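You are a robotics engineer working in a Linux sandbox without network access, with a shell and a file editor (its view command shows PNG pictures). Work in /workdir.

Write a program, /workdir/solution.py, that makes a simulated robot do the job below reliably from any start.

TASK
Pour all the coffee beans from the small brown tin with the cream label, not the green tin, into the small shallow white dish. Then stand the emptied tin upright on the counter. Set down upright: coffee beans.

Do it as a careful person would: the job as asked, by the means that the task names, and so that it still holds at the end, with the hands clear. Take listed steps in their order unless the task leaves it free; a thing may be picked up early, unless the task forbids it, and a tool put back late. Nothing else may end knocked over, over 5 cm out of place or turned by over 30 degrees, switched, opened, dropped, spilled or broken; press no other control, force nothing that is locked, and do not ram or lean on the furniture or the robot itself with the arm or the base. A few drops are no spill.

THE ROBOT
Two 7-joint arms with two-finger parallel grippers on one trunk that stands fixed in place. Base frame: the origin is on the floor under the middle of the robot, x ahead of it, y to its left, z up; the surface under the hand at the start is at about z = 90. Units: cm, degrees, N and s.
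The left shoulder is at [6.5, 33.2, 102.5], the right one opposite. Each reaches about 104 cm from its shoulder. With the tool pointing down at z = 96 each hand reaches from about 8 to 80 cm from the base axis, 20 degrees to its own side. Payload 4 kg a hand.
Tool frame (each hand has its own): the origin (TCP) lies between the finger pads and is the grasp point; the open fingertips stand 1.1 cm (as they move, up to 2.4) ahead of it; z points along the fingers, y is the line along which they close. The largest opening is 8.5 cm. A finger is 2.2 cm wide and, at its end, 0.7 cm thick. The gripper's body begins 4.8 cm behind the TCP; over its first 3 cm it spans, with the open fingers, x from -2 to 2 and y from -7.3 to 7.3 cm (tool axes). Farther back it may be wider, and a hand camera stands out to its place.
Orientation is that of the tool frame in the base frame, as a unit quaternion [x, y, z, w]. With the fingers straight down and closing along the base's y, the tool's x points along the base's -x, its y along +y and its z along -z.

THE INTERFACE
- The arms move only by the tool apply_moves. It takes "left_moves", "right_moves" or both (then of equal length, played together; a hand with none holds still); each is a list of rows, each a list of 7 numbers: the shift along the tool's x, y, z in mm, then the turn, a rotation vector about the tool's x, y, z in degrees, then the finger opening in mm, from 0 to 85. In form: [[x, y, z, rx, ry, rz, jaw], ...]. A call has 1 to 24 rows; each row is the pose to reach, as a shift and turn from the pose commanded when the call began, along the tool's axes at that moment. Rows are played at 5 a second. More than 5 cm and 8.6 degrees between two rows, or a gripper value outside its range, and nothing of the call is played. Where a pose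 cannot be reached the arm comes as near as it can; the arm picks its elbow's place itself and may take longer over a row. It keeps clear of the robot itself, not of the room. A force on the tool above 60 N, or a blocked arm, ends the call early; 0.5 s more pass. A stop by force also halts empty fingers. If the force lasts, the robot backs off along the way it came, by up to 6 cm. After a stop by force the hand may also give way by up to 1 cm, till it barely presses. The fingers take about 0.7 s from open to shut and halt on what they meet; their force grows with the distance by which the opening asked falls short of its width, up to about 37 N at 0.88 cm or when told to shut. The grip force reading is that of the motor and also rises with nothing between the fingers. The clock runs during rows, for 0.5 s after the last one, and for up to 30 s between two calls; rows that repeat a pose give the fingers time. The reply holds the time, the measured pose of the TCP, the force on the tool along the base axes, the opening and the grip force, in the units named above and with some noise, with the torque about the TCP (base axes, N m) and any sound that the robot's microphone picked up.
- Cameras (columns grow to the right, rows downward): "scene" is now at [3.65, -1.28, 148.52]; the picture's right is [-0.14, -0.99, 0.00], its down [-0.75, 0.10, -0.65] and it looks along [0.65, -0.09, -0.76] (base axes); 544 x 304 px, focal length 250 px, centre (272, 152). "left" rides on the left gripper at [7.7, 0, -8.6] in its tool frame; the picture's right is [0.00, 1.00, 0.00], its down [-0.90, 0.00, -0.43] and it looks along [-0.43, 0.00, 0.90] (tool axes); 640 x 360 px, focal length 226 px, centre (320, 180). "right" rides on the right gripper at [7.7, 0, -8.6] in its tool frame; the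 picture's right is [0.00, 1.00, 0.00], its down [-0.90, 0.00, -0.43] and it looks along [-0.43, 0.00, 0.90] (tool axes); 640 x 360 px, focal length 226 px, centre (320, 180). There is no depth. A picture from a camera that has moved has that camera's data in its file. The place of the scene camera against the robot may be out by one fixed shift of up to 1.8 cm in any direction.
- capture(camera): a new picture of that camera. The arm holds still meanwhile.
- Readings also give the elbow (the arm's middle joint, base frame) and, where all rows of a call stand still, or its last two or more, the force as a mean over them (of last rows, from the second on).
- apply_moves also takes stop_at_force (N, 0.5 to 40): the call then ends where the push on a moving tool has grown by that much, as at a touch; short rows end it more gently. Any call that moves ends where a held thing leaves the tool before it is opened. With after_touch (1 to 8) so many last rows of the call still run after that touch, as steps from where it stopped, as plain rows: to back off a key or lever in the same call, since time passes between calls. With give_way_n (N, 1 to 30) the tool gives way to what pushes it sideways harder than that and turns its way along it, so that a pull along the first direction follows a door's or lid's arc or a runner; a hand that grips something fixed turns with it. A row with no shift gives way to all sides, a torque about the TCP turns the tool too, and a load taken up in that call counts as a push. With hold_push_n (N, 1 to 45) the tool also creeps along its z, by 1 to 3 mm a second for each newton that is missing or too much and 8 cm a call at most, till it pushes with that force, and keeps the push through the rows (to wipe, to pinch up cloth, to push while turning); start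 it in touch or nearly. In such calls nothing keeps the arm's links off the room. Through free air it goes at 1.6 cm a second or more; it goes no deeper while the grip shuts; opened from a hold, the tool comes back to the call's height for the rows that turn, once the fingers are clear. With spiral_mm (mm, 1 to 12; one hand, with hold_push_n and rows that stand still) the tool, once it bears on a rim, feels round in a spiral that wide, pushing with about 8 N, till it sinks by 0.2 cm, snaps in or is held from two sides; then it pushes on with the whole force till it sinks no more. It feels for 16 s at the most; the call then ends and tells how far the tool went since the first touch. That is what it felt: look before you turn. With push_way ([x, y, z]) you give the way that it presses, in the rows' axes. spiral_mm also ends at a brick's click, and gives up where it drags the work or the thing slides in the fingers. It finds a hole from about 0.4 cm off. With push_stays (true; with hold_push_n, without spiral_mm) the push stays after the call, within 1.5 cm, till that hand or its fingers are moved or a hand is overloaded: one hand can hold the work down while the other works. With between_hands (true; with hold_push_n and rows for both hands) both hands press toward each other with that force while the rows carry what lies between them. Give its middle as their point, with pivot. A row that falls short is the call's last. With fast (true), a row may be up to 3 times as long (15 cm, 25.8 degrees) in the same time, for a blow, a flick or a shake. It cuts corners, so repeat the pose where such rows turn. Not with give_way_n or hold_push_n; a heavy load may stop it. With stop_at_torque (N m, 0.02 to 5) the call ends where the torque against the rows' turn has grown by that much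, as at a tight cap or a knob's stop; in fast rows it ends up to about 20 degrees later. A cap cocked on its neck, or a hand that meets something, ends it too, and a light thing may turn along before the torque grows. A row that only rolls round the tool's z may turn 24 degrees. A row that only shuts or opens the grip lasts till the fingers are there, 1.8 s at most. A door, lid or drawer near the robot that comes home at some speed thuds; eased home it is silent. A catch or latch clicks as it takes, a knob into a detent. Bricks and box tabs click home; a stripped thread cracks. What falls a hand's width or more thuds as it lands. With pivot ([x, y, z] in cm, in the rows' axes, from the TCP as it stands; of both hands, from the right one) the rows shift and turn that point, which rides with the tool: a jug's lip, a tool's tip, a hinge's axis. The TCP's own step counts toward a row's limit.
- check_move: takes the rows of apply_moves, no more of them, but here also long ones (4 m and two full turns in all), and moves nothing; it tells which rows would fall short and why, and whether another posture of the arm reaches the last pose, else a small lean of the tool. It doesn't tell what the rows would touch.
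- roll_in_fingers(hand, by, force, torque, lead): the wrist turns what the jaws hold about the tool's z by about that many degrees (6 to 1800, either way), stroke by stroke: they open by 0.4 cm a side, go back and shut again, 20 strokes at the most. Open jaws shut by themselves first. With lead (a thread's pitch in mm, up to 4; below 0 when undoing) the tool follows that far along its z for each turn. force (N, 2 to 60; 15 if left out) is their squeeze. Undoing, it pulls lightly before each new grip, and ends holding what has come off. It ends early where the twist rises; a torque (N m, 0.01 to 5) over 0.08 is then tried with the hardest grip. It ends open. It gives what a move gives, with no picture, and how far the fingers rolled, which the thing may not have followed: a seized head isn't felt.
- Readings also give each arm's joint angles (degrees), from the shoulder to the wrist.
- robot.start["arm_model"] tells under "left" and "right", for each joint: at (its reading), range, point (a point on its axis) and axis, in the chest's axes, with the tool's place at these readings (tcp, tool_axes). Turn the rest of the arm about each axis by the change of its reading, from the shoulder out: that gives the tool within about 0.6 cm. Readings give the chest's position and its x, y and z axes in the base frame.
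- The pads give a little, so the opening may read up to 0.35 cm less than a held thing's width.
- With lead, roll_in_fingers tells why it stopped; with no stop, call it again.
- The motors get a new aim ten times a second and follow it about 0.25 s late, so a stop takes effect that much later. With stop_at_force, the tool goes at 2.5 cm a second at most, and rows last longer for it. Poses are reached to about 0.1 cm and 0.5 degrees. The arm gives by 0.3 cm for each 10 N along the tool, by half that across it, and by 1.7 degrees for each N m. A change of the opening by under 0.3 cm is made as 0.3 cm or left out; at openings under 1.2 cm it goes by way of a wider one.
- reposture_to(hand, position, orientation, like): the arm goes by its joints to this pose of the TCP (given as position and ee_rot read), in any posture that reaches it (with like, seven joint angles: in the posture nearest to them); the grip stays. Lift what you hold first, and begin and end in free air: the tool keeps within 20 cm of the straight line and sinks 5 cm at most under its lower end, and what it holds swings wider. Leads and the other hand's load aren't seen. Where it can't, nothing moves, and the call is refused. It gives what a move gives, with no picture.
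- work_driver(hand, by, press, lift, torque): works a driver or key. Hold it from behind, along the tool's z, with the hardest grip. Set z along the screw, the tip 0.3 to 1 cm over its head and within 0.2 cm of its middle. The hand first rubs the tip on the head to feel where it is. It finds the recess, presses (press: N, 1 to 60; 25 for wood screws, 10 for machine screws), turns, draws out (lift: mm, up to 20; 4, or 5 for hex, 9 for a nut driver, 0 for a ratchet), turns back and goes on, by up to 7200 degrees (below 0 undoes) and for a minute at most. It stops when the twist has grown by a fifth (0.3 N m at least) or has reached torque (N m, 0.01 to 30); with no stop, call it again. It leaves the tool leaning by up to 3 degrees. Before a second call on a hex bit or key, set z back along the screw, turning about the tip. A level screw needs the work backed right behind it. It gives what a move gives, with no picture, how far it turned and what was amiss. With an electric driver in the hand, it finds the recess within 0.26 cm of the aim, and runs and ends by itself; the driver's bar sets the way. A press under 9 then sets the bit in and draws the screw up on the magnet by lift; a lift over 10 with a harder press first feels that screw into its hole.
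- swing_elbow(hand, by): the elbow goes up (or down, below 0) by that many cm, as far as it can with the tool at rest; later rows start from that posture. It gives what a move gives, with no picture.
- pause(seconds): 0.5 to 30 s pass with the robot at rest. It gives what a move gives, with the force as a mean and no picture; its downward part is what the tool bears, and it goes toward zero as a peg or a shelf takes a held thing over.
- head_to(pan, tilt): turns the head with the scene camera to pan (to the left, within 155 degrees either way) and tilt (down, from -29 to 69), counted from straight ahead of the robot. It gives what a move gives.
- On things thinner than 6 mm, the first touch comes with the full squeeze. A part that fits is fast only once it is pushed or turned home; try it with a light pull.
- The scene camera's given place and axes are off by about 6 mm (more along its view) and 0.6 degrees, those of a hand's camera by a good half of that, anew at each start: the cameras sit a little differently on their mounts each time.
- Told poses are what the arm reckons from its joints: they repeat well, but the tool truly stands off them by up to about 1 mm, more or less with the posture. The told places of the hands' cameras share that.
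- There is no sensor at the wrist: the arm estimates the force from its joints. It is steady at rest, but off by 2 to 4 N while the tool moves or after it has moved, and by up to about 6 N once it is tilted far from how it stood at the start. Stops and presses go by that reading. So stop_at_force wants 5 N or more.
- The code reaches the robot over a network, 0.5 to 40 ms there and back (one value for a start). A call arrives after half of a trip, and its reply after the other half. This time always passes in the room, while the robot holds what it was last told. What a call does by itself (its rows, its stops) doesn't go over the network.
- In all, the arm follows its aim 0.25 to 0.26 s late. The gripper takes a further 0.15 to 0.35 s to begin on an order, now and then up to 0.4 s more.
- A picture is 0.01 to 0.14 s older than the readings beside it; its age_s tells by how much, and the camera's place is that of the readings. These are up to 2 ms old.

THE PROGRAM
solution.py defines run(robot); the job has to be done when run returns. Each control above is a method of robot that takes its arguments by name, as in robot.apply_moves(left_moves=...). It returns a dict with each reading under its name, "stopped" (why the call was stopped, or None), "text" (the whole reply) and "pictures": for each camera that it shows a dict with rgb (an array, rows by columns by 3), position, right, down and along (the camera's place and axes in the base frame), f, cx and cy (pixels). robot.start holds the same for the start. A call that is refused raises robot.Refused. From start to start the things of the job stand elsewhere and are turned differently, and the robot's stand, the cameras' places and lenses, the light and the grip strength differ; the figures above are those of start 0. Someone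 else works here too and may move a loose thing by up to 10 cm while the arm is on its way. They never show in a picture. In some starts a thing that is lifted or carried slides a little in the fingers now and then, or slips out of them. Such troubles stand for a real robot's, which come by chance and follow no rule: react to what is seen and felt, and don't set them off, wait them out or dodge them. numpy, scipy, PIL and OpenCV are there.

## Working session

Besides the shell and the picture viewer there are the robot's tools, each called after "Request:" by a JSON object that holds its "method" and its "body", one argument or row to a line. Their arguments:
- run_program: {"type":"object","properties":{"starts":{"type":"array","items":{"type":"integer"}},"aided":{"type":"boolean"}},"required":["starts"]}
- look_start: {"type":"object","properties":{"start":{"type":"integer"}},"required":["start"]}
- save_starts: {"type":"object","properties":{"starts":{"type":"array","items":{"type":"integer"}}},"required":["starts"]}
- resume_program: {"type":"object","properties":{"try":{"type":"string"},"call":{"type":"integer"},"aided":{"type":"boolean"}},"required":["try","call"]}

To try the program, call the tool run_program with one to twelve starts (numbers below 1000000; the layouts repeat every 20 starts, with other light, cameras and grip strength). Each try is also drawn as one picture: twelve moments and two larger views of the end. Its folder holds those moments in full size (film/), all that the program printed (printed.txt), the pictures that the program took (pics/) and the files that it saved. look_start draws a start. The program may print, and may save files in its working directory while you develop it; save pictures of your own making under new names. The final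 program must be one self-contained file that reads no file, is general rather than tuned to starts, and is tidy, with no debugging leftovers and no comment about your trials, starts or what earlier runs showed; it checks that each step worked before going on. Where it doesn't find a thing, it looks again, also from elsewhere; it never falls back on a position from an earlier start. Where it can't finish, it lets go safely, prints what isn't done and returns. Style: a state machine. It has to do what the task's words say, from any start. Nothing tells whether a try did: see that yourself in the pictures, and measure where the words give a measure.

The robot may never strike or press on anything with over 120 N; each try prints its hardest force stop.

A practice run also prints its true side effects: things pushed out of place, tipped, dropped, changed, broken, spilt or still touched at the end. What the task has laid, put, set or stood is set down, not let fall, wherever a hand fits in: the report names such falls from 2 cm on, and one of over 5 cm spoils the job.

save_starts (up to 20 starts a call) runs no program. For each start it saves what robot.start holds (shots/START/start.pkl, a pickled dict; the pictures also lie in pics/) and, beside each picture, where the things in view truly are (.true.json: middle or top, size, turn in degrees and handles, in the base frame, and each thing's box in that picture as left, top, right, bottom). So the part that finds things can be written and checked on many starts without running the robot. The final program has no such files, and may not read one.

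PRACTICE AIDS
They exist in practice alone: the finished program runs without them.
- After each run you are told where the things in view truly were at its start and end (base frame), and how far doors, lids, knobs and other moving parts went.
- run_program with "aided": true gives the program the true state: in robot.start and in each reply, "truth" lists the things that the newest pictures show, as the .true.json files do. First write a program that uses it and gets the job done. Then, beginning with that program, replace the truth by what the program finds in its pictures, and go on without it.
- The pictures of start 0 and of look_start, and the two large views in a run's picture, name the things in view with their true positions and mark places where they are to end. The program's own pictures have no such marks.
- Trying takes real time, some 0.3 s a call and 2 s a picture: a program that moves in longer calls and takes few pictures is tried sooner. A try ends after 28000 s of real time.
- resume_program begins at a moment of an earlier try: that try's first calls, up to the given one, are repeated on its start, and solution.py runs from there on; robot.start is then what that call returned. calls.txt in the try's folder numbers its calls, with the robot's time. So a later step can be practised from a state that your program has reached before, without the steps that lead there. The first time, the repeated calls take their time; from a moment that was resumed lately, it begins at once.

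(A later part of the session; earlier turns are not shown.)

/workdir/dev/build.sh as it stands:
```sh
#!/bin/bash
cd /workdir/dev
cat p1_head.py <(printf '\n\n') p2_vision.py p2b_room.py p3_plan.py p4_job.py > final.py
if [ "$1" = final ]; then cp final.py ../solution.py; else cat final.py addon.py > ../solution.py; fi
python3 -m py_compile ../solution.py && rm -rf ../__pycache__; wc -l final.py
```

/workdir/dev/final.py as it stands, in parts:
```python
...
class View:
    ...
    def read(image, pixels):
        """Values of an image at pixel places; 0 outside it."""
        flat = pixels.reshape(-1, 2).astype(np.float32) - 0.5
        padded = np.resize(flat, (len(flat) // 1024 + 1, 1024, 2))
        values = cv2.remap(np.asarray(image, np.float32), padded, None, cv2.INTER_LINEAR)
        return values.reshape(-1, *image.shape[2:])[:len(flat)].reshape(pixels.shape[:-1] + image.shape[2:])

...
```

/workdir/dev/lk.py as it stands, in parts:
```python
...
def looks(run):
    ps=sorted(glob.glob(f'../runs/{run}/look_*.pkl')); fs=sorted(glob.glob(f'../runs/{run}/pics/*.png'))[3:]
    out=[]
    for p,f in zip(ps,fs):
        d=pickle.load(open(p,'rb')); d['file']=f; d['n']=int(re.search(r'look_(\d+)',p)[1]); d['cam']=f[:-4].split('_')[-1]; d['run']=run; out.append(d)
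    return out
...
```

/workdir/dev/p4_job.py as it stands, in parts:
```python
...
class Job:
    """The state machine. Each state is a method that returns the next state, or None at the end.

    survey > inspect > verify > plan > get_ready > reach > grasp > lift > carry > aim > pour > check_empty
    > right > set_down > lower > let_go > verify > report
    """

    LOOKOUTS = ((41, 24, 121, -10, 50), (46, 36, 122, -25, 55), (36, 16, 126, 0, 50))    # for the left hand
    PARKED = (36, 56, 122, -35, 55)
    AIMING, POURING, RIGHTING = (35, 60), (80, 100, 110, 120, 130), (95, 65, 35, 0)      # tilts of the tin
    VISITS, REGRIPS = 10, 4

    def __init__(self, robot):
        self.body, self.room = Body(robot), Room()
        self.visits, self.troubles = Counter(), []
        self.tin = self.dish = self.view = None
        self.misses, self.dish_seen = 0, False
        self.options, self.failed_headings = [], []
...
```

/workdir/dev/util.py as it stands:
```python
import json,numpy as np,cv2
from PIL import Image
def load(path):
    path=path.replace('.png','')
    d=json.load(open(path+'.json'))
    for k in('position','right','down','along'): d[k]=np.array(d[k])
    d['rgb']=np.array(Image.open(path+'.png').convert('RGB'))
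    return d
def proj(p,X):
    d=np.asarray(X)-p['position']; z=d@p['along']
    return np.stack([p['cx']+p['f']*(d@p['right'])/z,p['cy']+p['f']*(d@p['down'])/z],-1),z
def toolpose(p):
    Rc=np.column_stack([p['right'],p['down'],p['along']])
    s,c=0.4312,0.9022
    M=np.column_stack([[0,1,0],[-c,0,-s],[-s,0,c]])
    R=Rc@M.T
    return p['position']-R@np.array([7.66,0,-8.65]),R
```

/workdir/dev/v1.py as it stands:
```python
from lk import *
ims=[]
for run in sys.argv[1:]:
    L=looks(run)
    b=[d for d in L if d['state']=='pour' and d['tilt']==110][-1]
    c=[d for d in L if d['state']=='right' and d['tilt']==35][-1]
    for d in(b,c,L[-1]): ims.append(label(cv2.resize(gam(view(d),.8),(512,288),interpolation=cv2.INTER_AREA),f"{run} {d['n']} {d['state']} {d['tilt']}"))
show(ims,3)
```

```bash
cd /workdir/dev; python3 ev.py $(cd ../runs; ls -d 018_*); for r in ../runs/018_*; do tail -12 $r/log.txt | grep -vE "app|==" | cut -c1-100| tr -s ' ' | tr '\n' ';'; echo; done; python3 v1.py $(cd ../runs; ls -d 018_*);  grep -E "app|swi|==|plan" ../runs/017_start57/log.txt | cut -c1-130 | sed -n 14,70p
```

```text
53 l h-110 s-75 {} gerr [0.2 0.3 0.3] q [ 56 134 130 100 133] e 128 sw 2 derr [-0.3  0.6] pile [ 1.1 -0.1] 0.6 tilt 128 2
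54 r h-80 s-75 {} gerr [0.3 0.1 0.2] q [ 73 131 131 105 132] e 124 sw 4 derr [-0.1  0.3] pile [0.8 0.7] 0.53 tilt 132 2 lift0:[-0.3 -1.3]
77 r h90 s68 {} gerr [0.3 0.2 0.7] q [ 74 132 124  81 169] e 105 sw 9 derr [-0.1 -0.1] pile [ 0.9 -0.3] 0.55 tilt 128 1
86 l h-60 s85 {} gerr [0.3 0.3 0.7] q [ 84 134 117  78 140] e 125 sw 5 derr [0.3 0.3] pile [ 0.  -0.7] 0.72 tilt 130 2
 #66 look left coff [53.3, 8.3, 93.5] t0 butt [41.8, 18.8, 91.2] t0; find_dish [39.35 5.7 ] 0.61; find_tin [52.88 8.32] 1.0; #67 look right coff [53.3, 8.3, 93.5] t0 butt [41.8, 18.8, 91.2] t0; find_dish [41.29 18.66] 0.94; beans_in_dish True; #68 look scene coff [53.3, 8.3, 93.5] t0 butt [41.8, 18.8, 91.2] t0; find_dish [42.24 18.33] 0.82;
 #81 look right coff [58.6, -16.8, 93.5] t0 butt [45.1, -24.6, 91.2] t0; find_dish [ 45.11 -25. ] 0.56; beans_in_dish True; find_tin [ 58.66 -16.93] 1.0; #82 look left coff [58.6, -16.8, 93.5] t0 butt [45.1, -24.6, 91.2] t0; find_dish [ 43.81 -25.8 ] 0.0; #83 look scene coff [58.6, -16.8, 93.5] t0 butt [45.1, -24.6, 91.2] t0; find_dish [ 44.46 -24.04] 0.8; beans_in_dish True;
 #72 look right coff [55.2, 4.7, 93.5] t0 butt [44.4, 15.1, 91.2] t0; find_dish [44.09 14.54] 0.47; find_tin [55.08 4.36] 1.0; #73 look left coff [55.2, 4.7, 93.5] t0 butt [44.4, 15.1, 91.2] t0; find_dish [44.59 14.65] 0.85; beans_in_dish True; #74 look scene coff [55.2, 4.7, 93.5] t0 butt [44.4, 15.1, 91.2] t0; find_dish [44.28 14.06] 1.0;
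 #63 look left coff [42.9, -35.9, 93.5] t0 butt [49.8, -22.6, 91.2] t0; find_dish [ 52.93 -36.37] 0.36; find_tin [ 42.72 -36.03] 1.0; #64 look right coff [42.9, -35.9, 93.5] t0 butt [49.8, -22.6, 91.2] t0; find_dish [ 49.71 -22.84] 1.0; beans_in_dish True; #65 look scene coff [42.9, -35.9, 93.5] t0 butt [49.8, -22.6, 91.2] t0; find_dish [ 50.48 -23.09] 0.99;
   plan right [ 69.75   0.78 -19.81] [62.32  5.87 34.79] [54.9  10.97 90.  ] [ 90. 158.]
== carry
  #20 app r 58.4 [66.88, 2.43, 97.49] F [-1  1  0] w 6.66 q [ 50  43   2  98 -73 -46  40] e 133 
  #22 app r 60.3 [64.39, 4.09, 97.47] F [-2  1 -2] w 6.66 q [ 41  38  -2 110 -40 -41  23] e 136 
  #24 app r 62.3 [62.01, 5.67, 97.52] F [-3 -1  0] w 6.66 q [ 26  37 -12 116  -6 -41  11] e 136 
  #26 app r 64.2 [59.89, 7.25, 96.83] F [-4 -1 -1] w 6.66 q [  7  41 -26 114  29 -36   2] e 134 
  #28 swi r 65.7 [59.87, 7.25, 96.82] F [-3  0  1] w 6.66 q [ 12  39 -19 114  32 -38  -4] e 135  right hand out of reach, approach
  #29 app r 67.0 [57.52, 8.8, 96.76] F [-5  0 -3] w 6.66 q [ -1  45 -30 105  74 -34 -26] e 132 
  #31 swi r 68.8 [57.48, 8.85, 96.81] F [-4  1  0] w 6.66 q [ 11  41 -11 105  72 -45 -32] e 134  right hand out of reach, approach
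  #32 app r 70.1 [55.18, 10.63, 96.82] F [-4  0 -2] w 6.66 q [ 10  47 -11  92  98 -57 -46] e 131 
== aim
  #34 app r 72.9 [53.06, 11.5, 98.92] F [-3  2 -2] w 6.66 q [ 17  34 -12 105  83 -35 -10] e 138 
  #36 app r 75.8 [50.32, 12.25, 98.95] F [-4  0 -1] w 6.66 q [ 44  27   7 118  36 -29  42] e 140 
== pour
  #38 app r 80.4 [49.34, 12.57, 97.68] F [-4  0  0] w 6.66 q [ 66  32  25 125  10 -41  71] e 138 
  #40 swi r 82.1 [49.37, 12.59, 97.68] F [-4 -1  0] w 6.66 q [ 57  30  13 125   4 -40  80] e 139  right hand out of reach, approac
  #41 app r 86.4 [48.04, 13.16, 97.92] F [-2  1  0] w 6.66 q [ 73  38  23 129 -13 -56  99] e 136 
  #43 swi r 88.0 [48.07, 13.16, 97.96] F [-4  0  0] w 6.66 q [ 65  36  12 129 -16 -58 106] e 136  right hand out of reach, approac
  #44 app r 90.3 [47.21, 13.57, 98.71] F [-4  2  1] w 6.66 q [ 70  40  15 130 -21 -66 113] e 134 
  #46 swi r 91.7 [47.23, 13.55, 98.7] F [-4  2  1] w 6.66 q [ 70  40  15 130 -21 -66 113] e 134  right hand out of reach, approach
  #47 app r 94.0 [46.41, 13.75, 99.76] F [-2  1  0] w 6.66 q [ 75  43  18 130 -26 -73 119] e 133 
  #49 swi r 95.3 [46.41, 13.75, 99.74] F [-2  0  0] w 6.66 q [ 75  43  18 130 -26 -73 119] e 133  right hand out of reach, approac
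  #50 app r 97.6 [45.48, 14.24, 100.61] F [-4 -1  2] w 6.66 q [ 78  47  19 130 -29 -80 124] e 131 
== check_empty
== right
  #52 swi r 99.2 [45.44, 14.23, 100.6] F [-4  0  1] w 6.66 q [ 73  46  12 130 -29 -83 129] e 131  right hand out of reach, approac
  #53 app r 101.5 [48.4, 12.99, 97.79] F [-2 -1  0] w 6.66 q [ 56  34   4 128 -16 -54 108] e 137 
  #55 app r 104.1 [50.32, 12.34, 98.56] F [-4  0  0] w 6.66 q [ 29  29 -15 119  11 -27  75] e 140 
  #57 swi r 105.5 [50.36, 12.31, 98.55] F [-3 -1  0] w 6.66 q [ 29  29 -15 119  11 -27  75] e 140  right hand out of reach, approa
  #58 app r 107.7 [53.02, 11.12, 99.22] F [-5  2 -2] w 6.66 q [-10  46 -60 105  34   1  53] e 132 
  #60 swi r 113.7 [52.99, 11.08, 99.18] F [-4  3 -1] w 6.66 q [-10  46 -60 105  27   1  60] e 132  right hand out of reach, approa
  #61 app r 116.0 [55.24, 10.24, 97.26] F [-6  1 -4] w 6.66 q [-18  72 -78  89  18  26  61] e 116 
== set_down
  #63 swi r 121.2 [55.23, 10.28, 97.24] F [-4  1 -2] w 6.66 q [ 12  45  -9  90 -78  56 128] e 132  right hand out of reach, approa
  #64 app r 122.3 [55.18, 7.22, 97.23] F [-3  3 -1] w 6.66 q [ 10  39 -10 104 -94  48 139] e 135 
  #66 app r 123.9 [54.91, 4.3, 97.13] F [-5  0 -1] w 6.66 q [  11   34   -9  116 -116   44  154] e 137 
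== lower
  #68 app r 125.2 [55.0, 4.32, 97.16] F [-5  1  0] w 6.66 q [  11   34   -9  116 -116   44  154] e 137 
  #69 app r 129.0 [54.98, 4.32, 94.09] F [-4  0 -2] w 6.66 q [  12   38   -7  117 -120   47  160] e 136 stopped in row 17 (right h
== let_go
  #70 app r 130.7 [54.98, 4.32, 94.1] F [-4  0 -1] w 8.53 q [  12   38   -7  117 -120   47  160] e 136 
  #71 app r 132.2 [52.09, -1.91, 97.26] F [-4 -1 -2] w 8.53 q [   5   31   -6  124 -111   51  156] e 139 
  #72 app r 133.9 [52.2, -1.91, 108.06] F [-5 -1 -1] w 8.53 q [  4  17  -6 117 -93  47 128] e 143 
== verify
== report
```

View /workdir/pics/a.png

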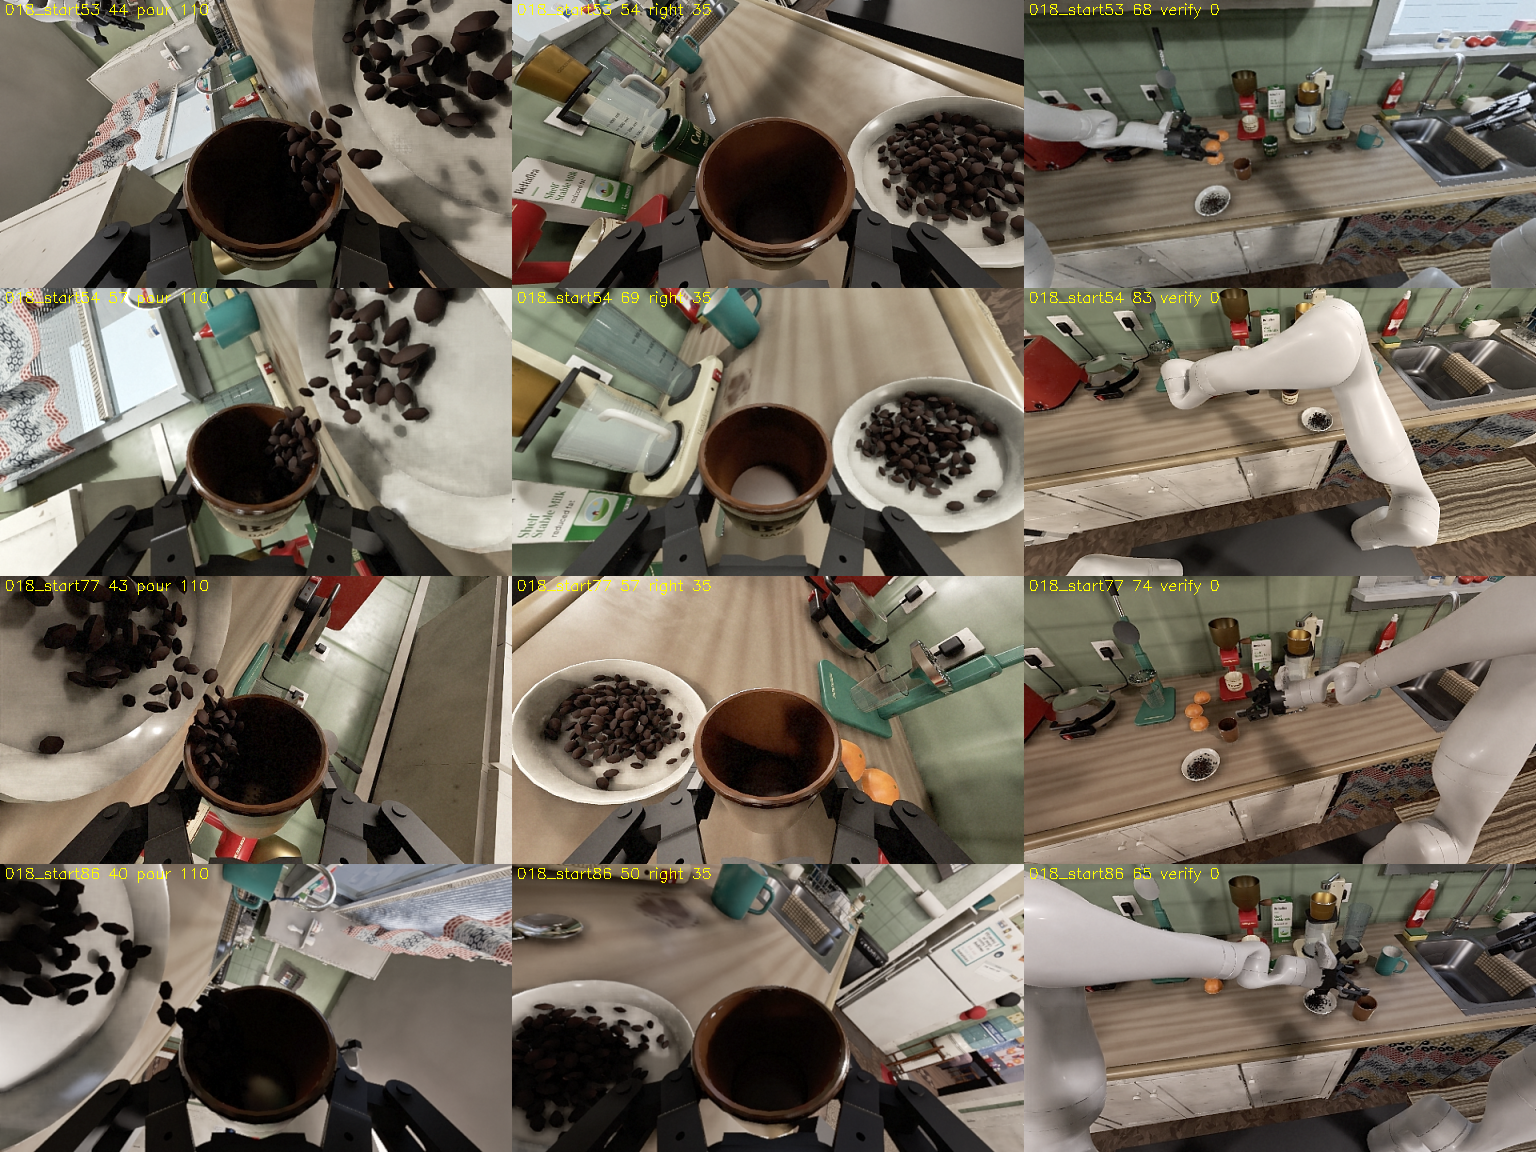

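```bash
cd /workdir/dev; python3 - <<'E'
s=open('p4_job.py').read()
s=s.replace("(80, 100, 110, 120, 130), (95, 65, 35, 0)      # tilts","(80, 100, 110, 120, 130), (95, 65, 50, 35, 0)  # tilts")
open('p4_job.py','w').write(s)
E
./build.sh; grep -n "RIGHTING =" final.py
```

```text
991 final.py
618:    AIMING, POURING, RIGHTING = (35, 60), (80, 100, 110, 120, 130), (95, 65, 50, 35, 0)  # tilts of the tin
```

Request:
{"method": "run_program", "body": {
  "starts": [57,77,97,41,43,44,45,47],
  "aided": true
}}

```text
start 57: the program ran to its end; ended at 125 s after 70 calls; force stops 0; side effects: none; picture: runs/019_start57/film.png
truly, at the start (base frame, cm): coffee bean cup middle [69.3, 0.9, 93.5], turned 24.0 degrees; butter dish middle [44.4, 15.1, 91.2], turned 117.0 degrees; main counter top [67.5, 45.0, 90.0], turned 180.0 degrees; ground coffee tin middle [65.0, -9.0, 94.0], turned -90.0 degrees; teaspoon middle [62.0, -22.0, 90.4], turned -176.0 degrees
truly, at the end (base frame, cm): coffee bean cup middle [54.6, 4.2, 93.5], turned 124.0 degrees; butter dish middle [44.4, 15.1, 91.2], turned 117.0 degrees; main counter top [67.5, 45.0, 90.0], turned 180.0 degrees; ground coffee tin middle [65.0, -9.0, 94.0], turned -90.0 degrees; orange half middle [64.5, 16.5, 91.7], turned 180.0 degrees; teaspoon middle [62.0, -22.0, 90.4], turned -176.0 degrees; coffee mill crank middle [84.0, -6.5, 111.1], turned to 0.0 degrees (shut 0.0, open 360.0); grounds cup middle [83.5, 0.0, 94.6], turned -90.0 degrees; orange half middle [72.6, 18.8, 91.7], turned 180.0 degrees; coffee mill middle [85.0, 0.0, 105.2], turned -90.0 degrees; coffee filter basket middle [77.8, -28.0, 112.7], turned -90.0 degrees; coffee carafe middle [75.6, -28.0, 100.0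], turned 180.0 degrees; tea drawer middle [60.3, -13.9, 74.5], slid to 0.0 (shut 0.0, open 42.1); orange half middle [80.5, 15.5, 91.7], turned 180.0 degrees; coffee maker shower arm middle [81.1, -30.9, 120.3], turned to 0.0 degrees (shut 0.0, open 80.0); lid middle [94.0, -15.0, 110.1], turned -90.0 degrees
truly, parts that move: coffee maker shower arm turns from 0 (shut) to 80 (open) degrees: 0 at the start, 0 to 0 on the way, 0 at the end; tea drawer slides from 0 (shut) to 421 (open) mm: 0 at the start, 0 to 0 on the way, 0 at the end; coffee mill crank turns from 0 (shut) to 360 (open) degrees: 0 at the start, 0 to 0 on the way, 0 at the end; waffle iron switch turns from -8 (shut) to 8 (open) degrees: -8 at the start, -8 to -8 on the way, -8 at the end; coffee maker switch turns from -8 (shut) to 8 (open) degrees: -8 at the start, -8 to -8 on the way, -8 at the end
Done: the beans are in the dish and the empty tin stands on the counter.
surve inspe verif plan get_r reach grasp lift carry aim pour check right set_d lower let_g verif repor

start 77: the program ran to its end; ended at 132 s after 75 calls; force stops 0; side effects: none; picture: runs/019_start77/film.png
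truly, at the start (base frame, cm): coffee bean cup middle [69.3, 0.9, 93.5], turned 24.0 degrees; butter dish middle [44.4, 15.1, 91.2], turned 117.0 degrees; main counter top [67.5, 45.0, 90.0], turned 180.0 degrees; ground coffee tin middle [65.0, -9.0, 94.0], turned -90.0 degrees; teaspoon middle [62.0, -22.0, 90.4], turned -176.0 degrees; orange half middle [64.5, 16.5, 91.7], turned 180.0 degrees
truly, at the end (base frame, cm): coffee bean cup middle [55.3, 4.5, 93.5], turned 108.0 degrees; butter dish middle [44.4, 15.1, 91.2], turned 117.0 degrees; main counter top [67.5, 45.0, 90.0], turned 180.0 degrees; ground coffee tin middle [65.0, -9.0, 94.0], turned -90.0 degrees; orange half middle [64.5, 16.5, 91.7], turned 180.0 degrees; teaspoon middle [62.0, -22.0, 90.4], turned -176.0 degrees; coffee mill crank middle [84.0, -6.5, 111.1], turned to 0.0 degrees (shut 0.0, open 360.0); orange half middle [72.6, 18.8, 91.7], turned 180.0 degrees; grounds cup middle [83.5, 0.0, 94.6], turned -90.0 degrees; coffee mill middle [85.0, 0.0, 105.2], turned -90.0 degrees; tea drawer middle [60.3, -13.9, 74.5], slid to 0.0 (shut 0.0, open 42.1); coffee filter basket middle [77.8, -28.0, 112.7], turned -90.0 degrees; coffee carafe middle [75.6, -28.0, 100.0], turned 180.0 degrees; orange half middle [80.5, 15.5, 91.7], turned 180.0 degrees; coffee maker shower arm middle [81.1, -30.9, 120.3], turned to 0.0 degrees (shut 0.0, open 80.0); waffle iron switch middle [67.0, 61.5, 92.8], turned to -8.0 degrees (shut -8.0, open 8.0)
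truly, parts that move: coffee maker shower arm turns from 0 (shut) to 80 (open) degrees: 0 at the start, 0 to 0 on the way, 0 at the end; coffee mill crank turns from 0 (shut) to 360 (open) degrees: 0 at the start, 0 to 0 on the way, 0 at the end; tea drawer slides from 0 (shut) to 421 (open) mm: 0 at the start, 0 to 0 on the way, 0 at the end; waffle iron switch turns from -8 (shut) to 8 (open) degrees: -8 at the start, -8 to -8 on the way, -8 at the end
Done: the beans are in the dish and the empty tin stands on the counter.
surve inspe verif plan get_r reach grasp lift carry aim pour check right set_d lower let_g verif repor

start 97: the program ran to its end; ended at 125 s after 72 calls; force stops 0; side effects: none; picture: runs/019_start97/film.png
truly, at the start (base frame, cm): coffee bean cup middle [69.3, 0.9, 93.5], turned 24.0 degrees; butter dish middle [44.4, 15.1, 91.2], turned 117.0 degrees; main counter top [67.5, 45.0, 90.0], turned 180.0 degrees; coffee mug middle [63.1, -56.2, 94.8], turned -140.0 degrees; coffee maker switch middle [69.2, -44.0, 92.0], turned to -8.0 degrees (shut -8.0, open 8.0); orange half middle [64.5, 16.5, 91.7], turned 180.0 degrees; coffee maker tank middle [79.0, -44.2, 102.2], turned -90.0 degrees; orange half middle [72.6, 18.8, 91.7], turned 180.0 degrees; coffee filter basket middle [77.8, -28.0, 112.7], turned -90.0 degrees; coffee maker shower arm middle [81.1, -30.9, 120.3], turned to 0.0 degrees (shut 0.0, open 80.0)
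truly, at the end (base frame, cm): coffee bean cup middle [54.7, 3.5, 93.5], turned 97.0 degrees; butter dish middle [44.4, 15.1, 91.2], turned 117.0 degrees; main counter top [67.5, 45.0, 90.0], turned 180.0 degrees; ground coffee tin middle [65.0, -9.1, 94.0], turned -90.0 degrees; orange half middle [64.5, 16.5, 91.7], turned 180.0 degrees; teaspoon middle [62.0, -22.0, 90.4], turned -176.0 degrees; coffee mill crank middle [84.0, -6.5, 111.1], turned to 0.0 degrees (shut 0.0, open 360.0); orange half middle [72.6, 18.8, 91.7], turned 180.0 degrees; grounds cup middle [83.5, 0.0, 94.6], turned -90.0 degrees; coffee mill middle [85.0, 0.0, 105.2], turned -90.0 degrees; tea drawer middle [60.3, -13.9, 74.5], slid to 0.0 (shut 0.0, open 42.1); orange half middle [80.5, 15.5, 91.7], turned 180.0 degrees; coffee filter basket middle [77.8, -28.0, 112.7], turned -90.0 degrees; coffee carafe middle [75.6, -28.0, 100.0], turned 180.0 degrees; waffle iron switch middle [67.0, 61.5, 92.8], turned to -8.0 degrees (shut -8.0, open 8.0); coffee maker shower arm middle [81.1, -30.9, 120.3], turned to 0.0 degrees (shut 0.0, open 80.0)
truly, parts that move: coffee maker switch turns from -8 (shut) to 8 (open) degrees: -8 at the start, -8 to -8 on the way, -8 at the end; coffee maker shower arm turns from 0 (shut) to 80 (open) degrees: 0 at the start, 0 to 0 on the way, 0 at the end; coffee mill crank turns from 0 (shut) to 360 (open) degrees: 0 at the start, 0 to 0 on the way, 0 at the end; tea drawer slides from 0 (shut) to 421 (open) mm: 0 at the start, 0 to 0 on the way, 0 at the end; waffle iron switch turns from -8 (shut) to 8 (open) degrees: -8 at the start, -8 to -8 on the way, -8 at the end
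Done: the beans are in the dish and the empty tin stands on the counter.
surve inspe verif plan get_r reach grasp lift carry aim pour check right set_d lower let_g verif repor

start 41: the program ran to its end; ended at 125 s after 75 calls; force stops 0; side effects: none; picture: runs/019_start41/film.png
truly, at the start (base frame, cm): coffee bean cup middle [50.8, 18.5, 93.5], turned 144.0 degrees; butter dish middle [47.3, -5.5, 91.2], turned 68.0 degrees; main counter top [67.5, 50.0, 90.0], turned 180.0 degrees; ground coffee tin middle [65.0, -4.0, 94.0], turned -90.0 degrees; teaspoon middle [62.0, -17.0, 90.4], turned -176.0 degrees; orange half middle [64.5, 21.5, 91.7], turned 180.0 degrees
truly, at the end (base frame, cm): coffee bean cup middle [56.7, 6.9, 93.5], turned 23.0 degrees; butter dish middle [47.3, -5.5, 91.2], turned 68.0 degrees; orange half middle [64.5, 21.5, 91.7], turned 180.0 degrees; ground coffee tin middle [65.0, -4.0, 94.0], turned -90.0 degrees; orange half middle [72.6, 23.8, 91.7], turned 180.0 degrees; orange half middle [80.5, 20.5, 91.7], turned 180.0 degrees; coffee mill crank middle [84.0, -1.5, 111.1], turned to 0.0 degrees (shut 0.0, open 360.0); grounds cup middle [83.5, 5.0, 94.6], turned -90.0 degrees; coffee mill middle [85.0, 5.0, 105.2], turned -90.0 degrees; teaspoon middle [62.0, -17.0, 90.4], turned -176.0 degrees; coffee mug middle [63.1, -51.2, 94.8], turned -140.0 degrees; juice glass middle [80.0, 39.0, 95.4], turned 180.0 degrees; tea drawer middle [60.3, -8.9, 74.5], slid to 0.0 (shut 0.0, open 42.1); citrus press middle [80.5, 39.0, 100.2], turned -90.0 degrees; coffee filter basket middle [77.8, -23.0, 112.7], turned -90.0 degrees; coffee carafe middle [75.6, -23.0, 100.0], turned 180.0 degrees
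truly, parts that move: coffee maker switch turns from -8 (shut) to 8 (open) degrees: -8 at the start, -8 to -8 on the way, -8 at the end; coffee mill crank turns from 0 (shut) to 360 (open) degrees: 0 at the start, 0 to 0 on the way, 0 at the end; tea drawer slides from 0 (shut) to 421 (open) mm: 0 at the start, 0 to 0 on the way, 0 at the end; junk drawer slides from 0 (shut) to 421 (open) mm: 0 at the start, 0 to 0 on the way, 0 at the end
Done: the beans are in the dish and the empty tin stands on the counter.
surve inspe verif plan get_r reach grasp lift carry aim pour check right set_d lower let_g verif repor

start 43: the program ran to its end; ended at 108 s after 61 calls; force stops 0; side effects: none; picture: runs/019_start43/film.png
truly, at the start (base frame, cm): coffee bean cup middle [58.7, 19.3, 93.5], turned -102.0 degrees; butter dish middle [48.7, -7.2, 91.2], turned -50.0 degrees; main counter top [72.5, 45.0, 90.0], turned 180.0 degrees; ground coffee tin middle [70.0, -9.0, 94.0], turned -90.0 degrees; teaspoon middle [67.0, -22.0, 90.4], turned -176.0 degrees
truly, at the end (base frame, cm): coffee bean cup middle [60.9, -0.6, 93.5], turned -106.0 degrees; butter dish middle [48.7, -7.2, 91.2], turned -50.0 degrees; main counter top [72.5, 45.0, 90.0], turned 180.0 degrees; orange half middle [69.5, 16.5, 91.7], turned 180.0 degrees; ground coffee tin middle [70.0, -9.0, 94.0], turned -90.0 degrees; orange half middle [77.6, 18.8, 91.7], turned 180.0 degrees; coffee mill crank middle [89.0, -6.5, 111.1], turned to 0.0 degrees (shut 0.0, open 360.0); orange half middle [85.5, 15.5, 91.7], turned 180.0 degrees; grounds cup middle [88.5, 0.0, 94.6], turned -90.0 degrees; coffee mill middle [90.0, 0.0, 105.2], turned -90.0 degrees; teaspoon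 middle [67.0, -22.0, 90.4], turned -176.0 degrees; tea drawer middle [65.3, -13.9, 74.5], slid to 0.0 (shut 0.0, open 42.1); juice glass middle [85.0, 34.0, 95.4], turned 180.0 degrees; coffee filter basket middle [82.8, -28.0, 112.7], turned -90.0 degrees; citrus press middle [85.5, 34.0, 100.2], turned -90.0 degrees; coffee carafe middle [80.6, -28.0, 100.0], turned 180.0 degrees
truly, parts that move: waffle iron switch turns from -8 (shut) to 8 (open) degrees: -8 at the start, -8 to -8 on the way, -8 at the end; junk drawer slides from 0 (shut) to 421 (open) mm: 0 at the start, 0 to 0 on the way, 0 at the end; citrus press lever turns from 0 (shut) to 100 (open) degrees: 100 at the start, 100 to 100 on the way, 100 at the end; waffle iron lid turns from 0 (shut) to 100 (open) degrees: -0 at the start, -0 to -0 on the way, -0 at the end; tea drawer slides from 0 (shut) to 421 (open) mm: 0 at the start, 0 to 0 on the way, 0 at the end; coffee mill crank turns from 0 (shut) to 360 (open) degrees: 0 at the start, 0 to 0 on the way, 0 at the end
Done: the beans are in the dish and the empty tin stands on the counter.
surve inspe verif plan get_r reach grasp lift carry aim pour check right set_d lower let_g verif repor

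start 44: the program ran to its end; ended at 116 s after 68 calls; force stops 0; side effects: none; picture: runs/019_start44/film.png
truly, at the start (base frame, cm): coffee bean cup middle [53.0, 24.6, 93.5], turned 109.0 degrees; butter dish middle [47.9, -18.0, 91.2], turned -99.0 degrees; main counter top [72.5, 50.0, 90.0], turned 180.0 degrees; teaspoon middle [67.0, -17.0, 90.4], turned -176.0 degrees; ground coffee tin middle [70.0, -4.0, 94.0], turned -90.0 degrees
truly, at the end (base frame, cm): coffee bean cup middle [57.4, -5.5, 93.5], turned 110.0 degrees; butter dish middle [47.9, -18.0, 91.2], turned -99.0 degrees; ground coffee tin middle [70.0, -4.0, 94.0], turned -90.0 degrees; orange half middle [69.5, 21.5, 91.7], turned 180.0 degrees; teaspoon middle [67.0, -17.0, 90.4], turned -176.0 degrees; coffee mill crank middle [89.0, -1.5, 111.1], turned to 0.0 degrees (shut 0.0, open 360.0); grounds cup middle [88.5, 5.0, 94.6], turned -90.0 degrees; tea drawer middle [65.3, -8.9, 74.5], slid to 0.0 (shut 0.0, open 42.1); coffee mill middle [90.0, 5.0, 105.2], turned -90.0 degrees; coffee filter basket middle [82.8, -23.0, 112.7], turned -90.0 degrees; coffee carafe middle [80.6, -23.0, 100.0], turned 180.0 degrees; coffee mug middle [68.1, -51.2, 94.8], turned -140.0 degrees
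truly, parts that move: junk drawer slides from 0 (shut) to 421 (open) mm: 0 at the start, 0 to 0 on the way, 0 at the end; waffle iron switch turns from -8 (shut) to 8 (open) degrees: -8 at the start, -8 to -8 on the way, -8 at the end; tea drawer slides from 0 (shut) to 421 (open) mm: 0 at the start, 0 to 0 on the way, 0 at the end; coffee mill crank turns from 0 (shut) to 360 (open) degrees: 0 at the start, 0 to 0 on the way, 0 at the end; coffee maker switch turns from -8 (shut) to 8 (open) degrees: -8 at the start, -8 to -8 on the way, -8 at the end; coffee maker shower arm turns from 0 (shut) to 80 (open) degrees: 0 at the start, 0 to 0 on the way, 0 at the end
Done: the beans are in the dish and the empty tin stands on the counter.
surve inspe verif plan get_r reach grasp lift carry aim pour check right set_d lower let_g verif repor

start 45: the program ran to its end; ended at 116 s after 66 calls; force stops 0; side effects: none; picture: runs/019_start45/film.png
truly, at the start (base frame, cm): coffee bean cup middle [55.1, 14.1, 93.5], turned 63.0 degrees; butter dish middle [46.8, -24.0, 91.2], turned 3.0 degrees; main counter top [72.5, 45.0, 90.0], turned -180.0 degrees; orange half middle [69.5, 16.5, 91.7], turned -180.0 degrees
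truly, at the end (base frame, cm): coffee bean cup middle [57.7, -14.9, 93.5], turned 63.0 degrees; butter dish middle [46.8, -24.0, 91.2], turned 4.0 degrees; main counter top [72.5, 45.0, 90.0], turned -180.0 degrees; ground coffee tin middle [70.0, -9.0, 94.0], turned -90.0 degrees; teaspoon middle [67.0, -22.0, 90.4], turned -176.0 degrees; orange half middle [69.5, 16.5, 91.7], turned -180.0 degrees; coffee filter basket middle [82.8, -28.0, 112.7], turned -90.0 degrees; coffee carafe middle [80.6, -28.0, 100.0], turned -180.0 degrees; tea drawer middle [65.3, -13.9, 74.5], slid to 0.0 (shut 0.0, open 42.1); grounds cup middle [88.5, 0.0, 94.6], turned -90.0 degrees; coffee mill middle [90.0, 0.0, 105.2], turned -90.0 degrees; orange half middle [77.6, 18.8, 91.7], turned -180.0 degrees; orange half middle [85.5, 15.5, 91.7], turned -180.0 degrees; coffee maker middle [84.0, -35.0, 104.5], turned -90.0 degrees; shelf stable milk carton middle [99.0, -15.0, 100.1], turned -90.0 degrees; coffee maker switch middle [74.3, -44.0, 92.0], turned to -8.0 degrees (shut -8.0, open 8.0)
truly, parts that move: junk drawer slides from 0 (shut) to 421 (open) mm: 0 at the start, 0 to 0 on the way, 0 at the end; coffee mill crank turns from 0 (shut) to 360 (open) degrees: 0 at the start, 0 to 0 on the way, 0 at the end; tea drawer slides from 0 (shut) to 421 (open) mm: 0 at the start, 0 to 0 on the way, 0 at the end; waffle iron switch turns from -8 (shut) to 8 (open) degrees: -8 at the start, -8 to -8 on the way, -8 at the end; coffee maker switch turns from -8 (shut) to 8 (open) degrees: -8 at the start, -8 to -8 on the way, -8 at the end; coffee maker shower arm turns from 0 (shut) to 80 (open) degrees: 0 at the start, 0 to 0 on the way, 0 at the end
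Done: the beans are in the dish and the empty tin stands on the counter.
surve inspe verif plan get_r reach grasp lift carry aim pour check right set_d lower let_g verif repor

start 47: the program ran to its end; ended at 124 s after 69 calls; force stops 0; side effects: none; picture: runs/019_start47/film.png
truly, at the start (base frame, cm): coffee bean cup middle [58.8, 27.5, 93.5], turned 136.0 degrees; butter dish middle [51.3, -5.4, 91.2], turned 130.0 degrees; main counter top [72.5, 50.0, 90.0], turned 180.0 degrees; orange half middle [69.5, 21.5, 91.7], turned 180.0 degrees; teaspoon middle [67.0, -17.0, 90.4], turned -176.0 degrees; ground coffee tin middle [70.0, -4.0, 94.0], turned -90.0 degrees
truly, at the end (base frame, cm): coffee bean cup middle [60.8, 7.1, 93.5], turned 128.0 degrees; butter dish middle [51.3, -5.4, 91.2], turned 130.0 degrees; main counter top [72.5, 50.0, 90.0], turned 180.0 degrees; orange half middle [69.5, 21.5, 91.7], turned 180.0 degrees; ground coffee tin middle [70.0, -4.0, 94.0], turned -90.0 degrees; orange half middle [77.6, 23.8, 91.7], turned 180.0 degrees; orange half middle [85.5, 20.5, 91.7], turned 180.0 degrees; coffee mill crank middle [89.0, -1.5, 111.1], turned to 0.0 degrees (shut 0.0, open 360.0); grounds cup middle [88.5, 5.0, 94.6], turned -90.0 degrees; coffee mill middle [90.0, 5.0, 105.2], turned -90.0 degrees; teaspoon middle [67.0, -17.0, 90.4], turned -176.0 degrees; citrus press middle [85.5, 39.0, 100.2], turned -90.0 degrees; tea drawer middle [65.3, -8.9, 74.5], slid to 0.0 (shut 0.0, open 42.1); coffee mug middle [68.1, -51.2, 94.8], turned -140.0 degrees; coffee filter basket middle [82.8, -23.0, 112.7], turned -90.0 degrees; coffee carafe middle [80.6, -23.0, 100.0], turned 180.0 degrees
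truly, parts that move: waffle iron switch turns from -8 (shut) to 8 (open) degrees: -8 at the start, -8 to -8 on the way, -8 at the end; junk drawer slides from 0 (shut) to 421 (open) mm: 0 at the start, 0 to 0 on the way, 0 at the end; waffle iron lid turns from 0 (shut) to 100 (open) degrees: -0 at the start, -0 to -0 on the way, -0 at the end; citrus press lever turns from 0 (shut) to 100 (open) degrees: 100 at the start, 100 to 100 on the way, 100 at the end; tea drawer slides from 0 (shut) to 421 (open) mm: 0 at the start, 0 to 0 on the way, 0 at the end; coffee mill crank turns from 0 (shut) to 360 (open) degrees: 0 at the start, 0 to 0 on the way, 0 at the end; coffee maker switch turns from -8 (shut) to 8 (open) degrees: -8 at the start, -8 to -8 on the way, -8 at the end
Done: the beans are in the dish and the empty tin stands on the counter.
surve inspe verif plan get_r reach grasp lift carry aim pour check right set_d lower let_g verif repor
```

```bash
cd /workdir/dev; python3 ev.py $(cd ../runs; ls -d 019_*); python3 - <<'E'
from lk import *
for run,name in (('019_start97','ground coffee tin'),('019_start45','butter dish')):
    last=None
    for d in looks(run):
        t=d['truth'].get(name); 
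        if t is None: continue
        s=(t['centre'],t['yaw'])
        if s!=last: print(run,d['n'],d['state'],d['tilt'],s, d['readings'][d['side']+'_position'])
        last=s
E
grep -E "plan|costs" ../runs/019_start97/log.txt ../runs/019_start41/log.txt
```

```text
41 l h-80 s-68 {} gerr [0.3 0.1 0.3] q [ 70 140 126  94 125] e 131 sw 9 derr [ 0.2 -0. ] pile [ 0.8 -0.1] 0.68 tilt 130 1
43 l h-80 s-68 {} gerr [0.4 0.1 1. ] q [ 71 135 108  85 128] e 130 sw 5 derr [0.7 0.2] pile [ 1.4 -0.3] 0.55 tilt 130 2
44 l h-70 s-75 {} gerr [0.2 0.2 0.3] q [ 74 122 115  80 131] e 130 sw 8 derr [-0.1  0.4] pile [0.4 0.3] 0.68 tilt 129 1 carry0:[-0.5 -1.2]
45 l h-90 s-75 {} gerr [0.3 0.2 0.7] q [ 69 116 119  86 128] e 128 sw 6 derr [0.3 0.4] pile [ 1.2 -0.4] 0.56 tilt 131 1
47 l h-80 s-68 {} gerr [0.2 0.2 0.4] q [ 65 135 121  91 136] e 112 sw 9 derr [0.2 0.2] pile [ 1.1 -0.1] 0.63 tilt 130 3
57 r h80 s75 {} gerr [0.9 0.2 0.5] q [ 74 130 100  92 127] e 127 sw 7 derr [0.2 0.2] pile [ 1.1 -0.2] 0.55 tilt 130 1
77 r h90 s68 {} gerr [0.3 0.2 0.2] q [ 77 131 101  84 132] e 127 sw 10 derr [-0.3 -0.2] pile [ 0.3 -0.7] 0.52 tilt 131 1
97 r h80 s75 {} gerr [0.9 0.4 1.1] q [ 72 130  98  90 124] e 128 sw 9 derr [0.1 0.5] pile [ 0.7 -0.1] 0.6 tilt 130 6
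019_start97 3 survey 0 ([65.0, -9.0, 94.0], -90.0) [41.01, 23.96, 121.05]
019_start97 16 grasp 0 ([65.0, -9.1, 94.0], -90.0) [69.48, 0.11, 94.09]
019_start45 3 survey 0 ([46.8, -24.0, 91.2], 3.0) [40.98, 24.01, 121.03]
019_start45 35 pour 100 ([46.8, -24.0, 91.2], 4.0) [50.25, -22.8, 98.4]
../runs/019_start97/log.txt:== plan
../runs/019_start97/log.txt:   costs 12.0r 12.0r 13.2r 13.3r 13.5l 13.6l 14.0l 14.1l 21.6r 21.6r 22.2r 22.2r 22.3l 22.3l 24.0l 24.1l
../runs/019_start97/log.txt:   plan right [ 69.39   1.35 -20.  ] [62.14  6.18 34.69] [54.9 11.  90. ] [ 90. 158.]
../runs/019_start97/log.txt:   plan right [ 69.84  -0.14 -20.19] [62.25  5.16 29.64] [54.66 10.45 80.  ] [ 80. 155.]
../runs/019_start41/log.txt:== plan
../runs/019_start41/log.txt:   costs 3.5l 3.5l 4.1l 4.1l 4.2l 4.2l 5.3l 5.4l 5.4r 6.0r 6.0r 6.2r 6.6r 6.7r 6.9r 7.2r
../runs/019_start41/log.txt:   plan left [50.83 18.3  60.  ] [ 58.02   2.85 -42.32] [ 55.21   2.39 -60.  ] [ -60. -135.]
../runs/019_start41/log.txt:   plan left [50.78 18.58 59.97] [ 58.8    9.47 -18.83] [ 56.83   0.36 -80.  ] [ -80. -148.]
```

```bash
cd /workdir/dev; grep -E "app|swi|==|plan" ../runs/019_start47/log.txt | cut -c1-125 | sed -n 14,70p; grep -E "find_grip|grip|== " ../runs/019_start97/log.txt | cut -c1-125 | tr -s ' ' | tr '\n' ';'
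```

```text
   plan left [ 58.77  27.12 -79.74] [ 59.91  14.03 -79.87] [ 61.05   0.94 -80.  ] [ -80. -148.]
== carry
  #19 app l 51.1 [59.25, 21.02, 97.58] F [-3  2 -2] w 6.71 q [-21  45  -3  92 113 -78 -44] e 132 
  #21 app l 53.1 [59.78, 14.4, 97.65] F [-1  1 -2] w 6.71 q [-15  44  -6  95 108 -71 -44] e 133 
  #23 app l 55.1 [60.36, 7.9, 97.65] F [-3  3 -3] w 6.71 q [ -9  44  -8  96 104 -65 -45] e 133 
  #25 app l 57.1 [60.97, 1.41, 97.76] F [-3  0 -5] w 6.71 q [ -2  45 -10  94 100 -59 -46] e 133 
== aim
  #27 app l 60.0 [58.9, 0.08, 99.46] F [ 0  2 -2] w 6.71 q [  5  31 -11 109  84 -37 -10] e 139 
  #29 app l 62.5 [56.58, -1.71, 99.02] F [ 0  0 -3] w 6.71 q [ 24  26   0 121  42 -32  42] e 140 
== pour
  #31 app l 67.2 [55.63, -2.47, 97.67] F [-1  1 -2] w 6.63 q [ 45  29  16 128  14 -44  74] e 139 
  #33 swi l 68.6 [55.64, -2.47, 97.7] F [-1  1 -2] w 6.63 q [ 45  29  16 128  14 -44  74] e 139  left hand out of reach, appr
  #34 app l 73.1 [54.27, -2.84, 97.86] F [-2  2 -2] w 6.63 q [ 63  38  26 134 -10 -60  95] e 136 
  #36 swi l 74.8 [54.28, -2.84, 97.81] F [-1  2 -2] w 6.63 q [ 59  37  20 133 -12 -61 100] e 136  left hand out of reach, app
  #37 app l 77.2 [53.55, -3.36, 98.54] F [-1  1 -2] w 6.63 q [ 65  41  22 134 -18 -69 106] e 134 
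  #39 swi l 78.9 [53.57, -3.36, 98.51] F [ 0  0 -1] w 6.63 q [ 57  40  12 134 -20 -71 113] e 135  left hand out of reach, app
  #40 app l 81.2 [52.9, -3.81, 99.36] F [ 0  0 -3] w 6.63 q [ 61  43  13 134 -25 -79 119] e 133 
  #42 app l 84.2 [52.06, -4.27, 100.36] F [-2  1 -3] w 6.63 q [ 65  47  16 135 -28 -85 124] e 131 
== check_empty
== right
  #44 swi l 86.2 [52.07, -4.27, 100.39] F [-1 -1 -2] w 6.63 q [ 55  46   2 134 -28 -90 133] e 132  left hand out of reach, ap
  #45 app l 88.5 [54.63, -2.73, 97.7] F [-2  0 -2] w 6.63 q [ 38  34  -6 132 -16 -60 112] e 137 
  #47 app l 91.3 [56.36, -1.66, 98.67] F [-4  0 -2] w 6.55 q [ 11  28 -23 122   9 -28  81] e 140 
  #49 swi l 93.3 [56.37, -1.68, 98.68] F [-3  1 -3] w 6.55 q [ 21  26 -10 123  18 -29  68] e 140  left hand out of reach, app
  #50 app l 94.6 [57.64, -0.71, 99.27] F [-3 -1  0] w 6.55 q [ -4  30 -34 115  42 -16  44] e 139 
  #52 swi l 96.5 [57.6, -0.74, 99.22] F [-2  0 -1] w 6.55 q [  2  28 -26 116  49 -20  34] e 140  left hand out of reach, appr
  #53 app l 97.9 [58.68, -0.07, 99.37] F [-2  0 -4] w 6.55 q [-27  50 -70 108  84   8   7] e 130 
  #55 swi l 102.5 [58.65, -0.11, 99.42] F [-2  0 -2] w 6.55 q [-24  46 -63 108  48   1  39] e 132  left hand out of reach, ap
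  #56 app l 104.9 [60.81, 1.27, 97.59] F [-2 -1 -2] w 6.55 q [-32  78 -87  92  36  30  47] e 112 
== set_down
  #58 swi l 110.6 [60.86, 1.31, 97.53] F [ 0  1 -1] w 6.55 q [ -9  45 -22  93 -71  50 128] e 132  left hand out of reach, app
  #59 app l 111.5 [60.82, 4.23, 97.56] F [-3  0 -1] w 6.55 q [-12  45 -22  94 -69  53 128] e 132 
  #61 swi l 113.2 [60.84, 4.21, 97.56] F [-3 -1 -2] w 6.55 q [ -7  44 -14  94 -73  57 130] e 133  left hand out of reach, app
  #62 app l 114.1 [60.76, 7.34, 97.53] F [-2  0 -2] w 6.55 q [-10  44 -13  94 -71  60 130] e 133 
== lower
  #64 app l 115.5 [60.78, 7.34, 97.56] F [-2  1 -2] w 6.55 q [-10  43 -13  94 -71  60 130] e 133 
  #65 app l 119.4 [60.76, 7.35, 94.11] F [-1  0  2] w 6.55 q [-11  47 -14  95 -73  58 136] e 131 stopped in row 17 (left hand
== let_go
  #66 app l 121.1 [60.76, 7.35, 94.11] F [-2 -1  2] w 8.5 q [-11  47 -14  95 -72  58 135] e 131 
  #67 app l 122.7 [59.66, 13.87, 97.25] F [-1  2 -1] w 8.5 q [-18  43 -12  95 -67  66 132] e 133 
  #68 app l 124.4 [59.58, 13.8, 108.04] F [-2  3 -3] w 8.5 q [-18  34 -12  89 -63  72 117] e 138 
== verify
== report
== survey;== inspect;== verify;== plan;== get_ready;== reach;== grasp; find_grip [ 2.48 0.29 -1.05 22. ] 0.66; grip [ 2.65 0. -0.68 22. ] bias [-0.16 0.29 -0.37 0. ];== lift; find_grip [ 2.5 0.29 -1.09 21.62] 0.65;== carry; find_grip [ 2.3 0.3 -0.88 21.88] 0.62; find_grip [ 3.09 0.07 -1.34 22. ] 0.59; find_grip [ 2.96 0.07 -1.28 22. ] 0.67; find_grip [ 2.51 0.06 -0.98 21.62] 0.68; find_grip [ 2.83 0.16 -1.2 22. ] 0.74;== aim; find_grip [ 2.84 0.23 -1.24 21.62] 0.78; find_grip [ 2.89 0.24 -1.06 22.38] 0.8;== pour; find_grip [ 2.78 0.28 -1.2 24.12] 0.91; find_grip [ 2.9 0.23 -1.27 21.62] 0.85; find_grip [ 2.77 0.28 -1.18 22.25] 0.76; find_grip [ 2.79 0.27 -1.14 21.88] 0.76; find_grip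 [ 2.82 0.31 -1.13 20.75] 0.67;== check_empty;== right; find_grip [ 2.8 0.28 -1.18 22.62] 0.79; find_grip [ 2.96 0.17 -1.04 19.25] 0.74; find_grip [ 3.03 0.17 -1.02 21.88] 0.68; find_grip [ 2.85 0.19 -1.14 24.12] 0.71; find_grip [ 2.78 0.18 -1.2 22.25] 0.69;== set_down; find_grip [ 2.33 -0.12 -0.75 27.5 ] 0.67; find_grip [ 2.82 0.11 -1.16 28.25] 0.66;== lower;== let_go;== verify;== report;
```

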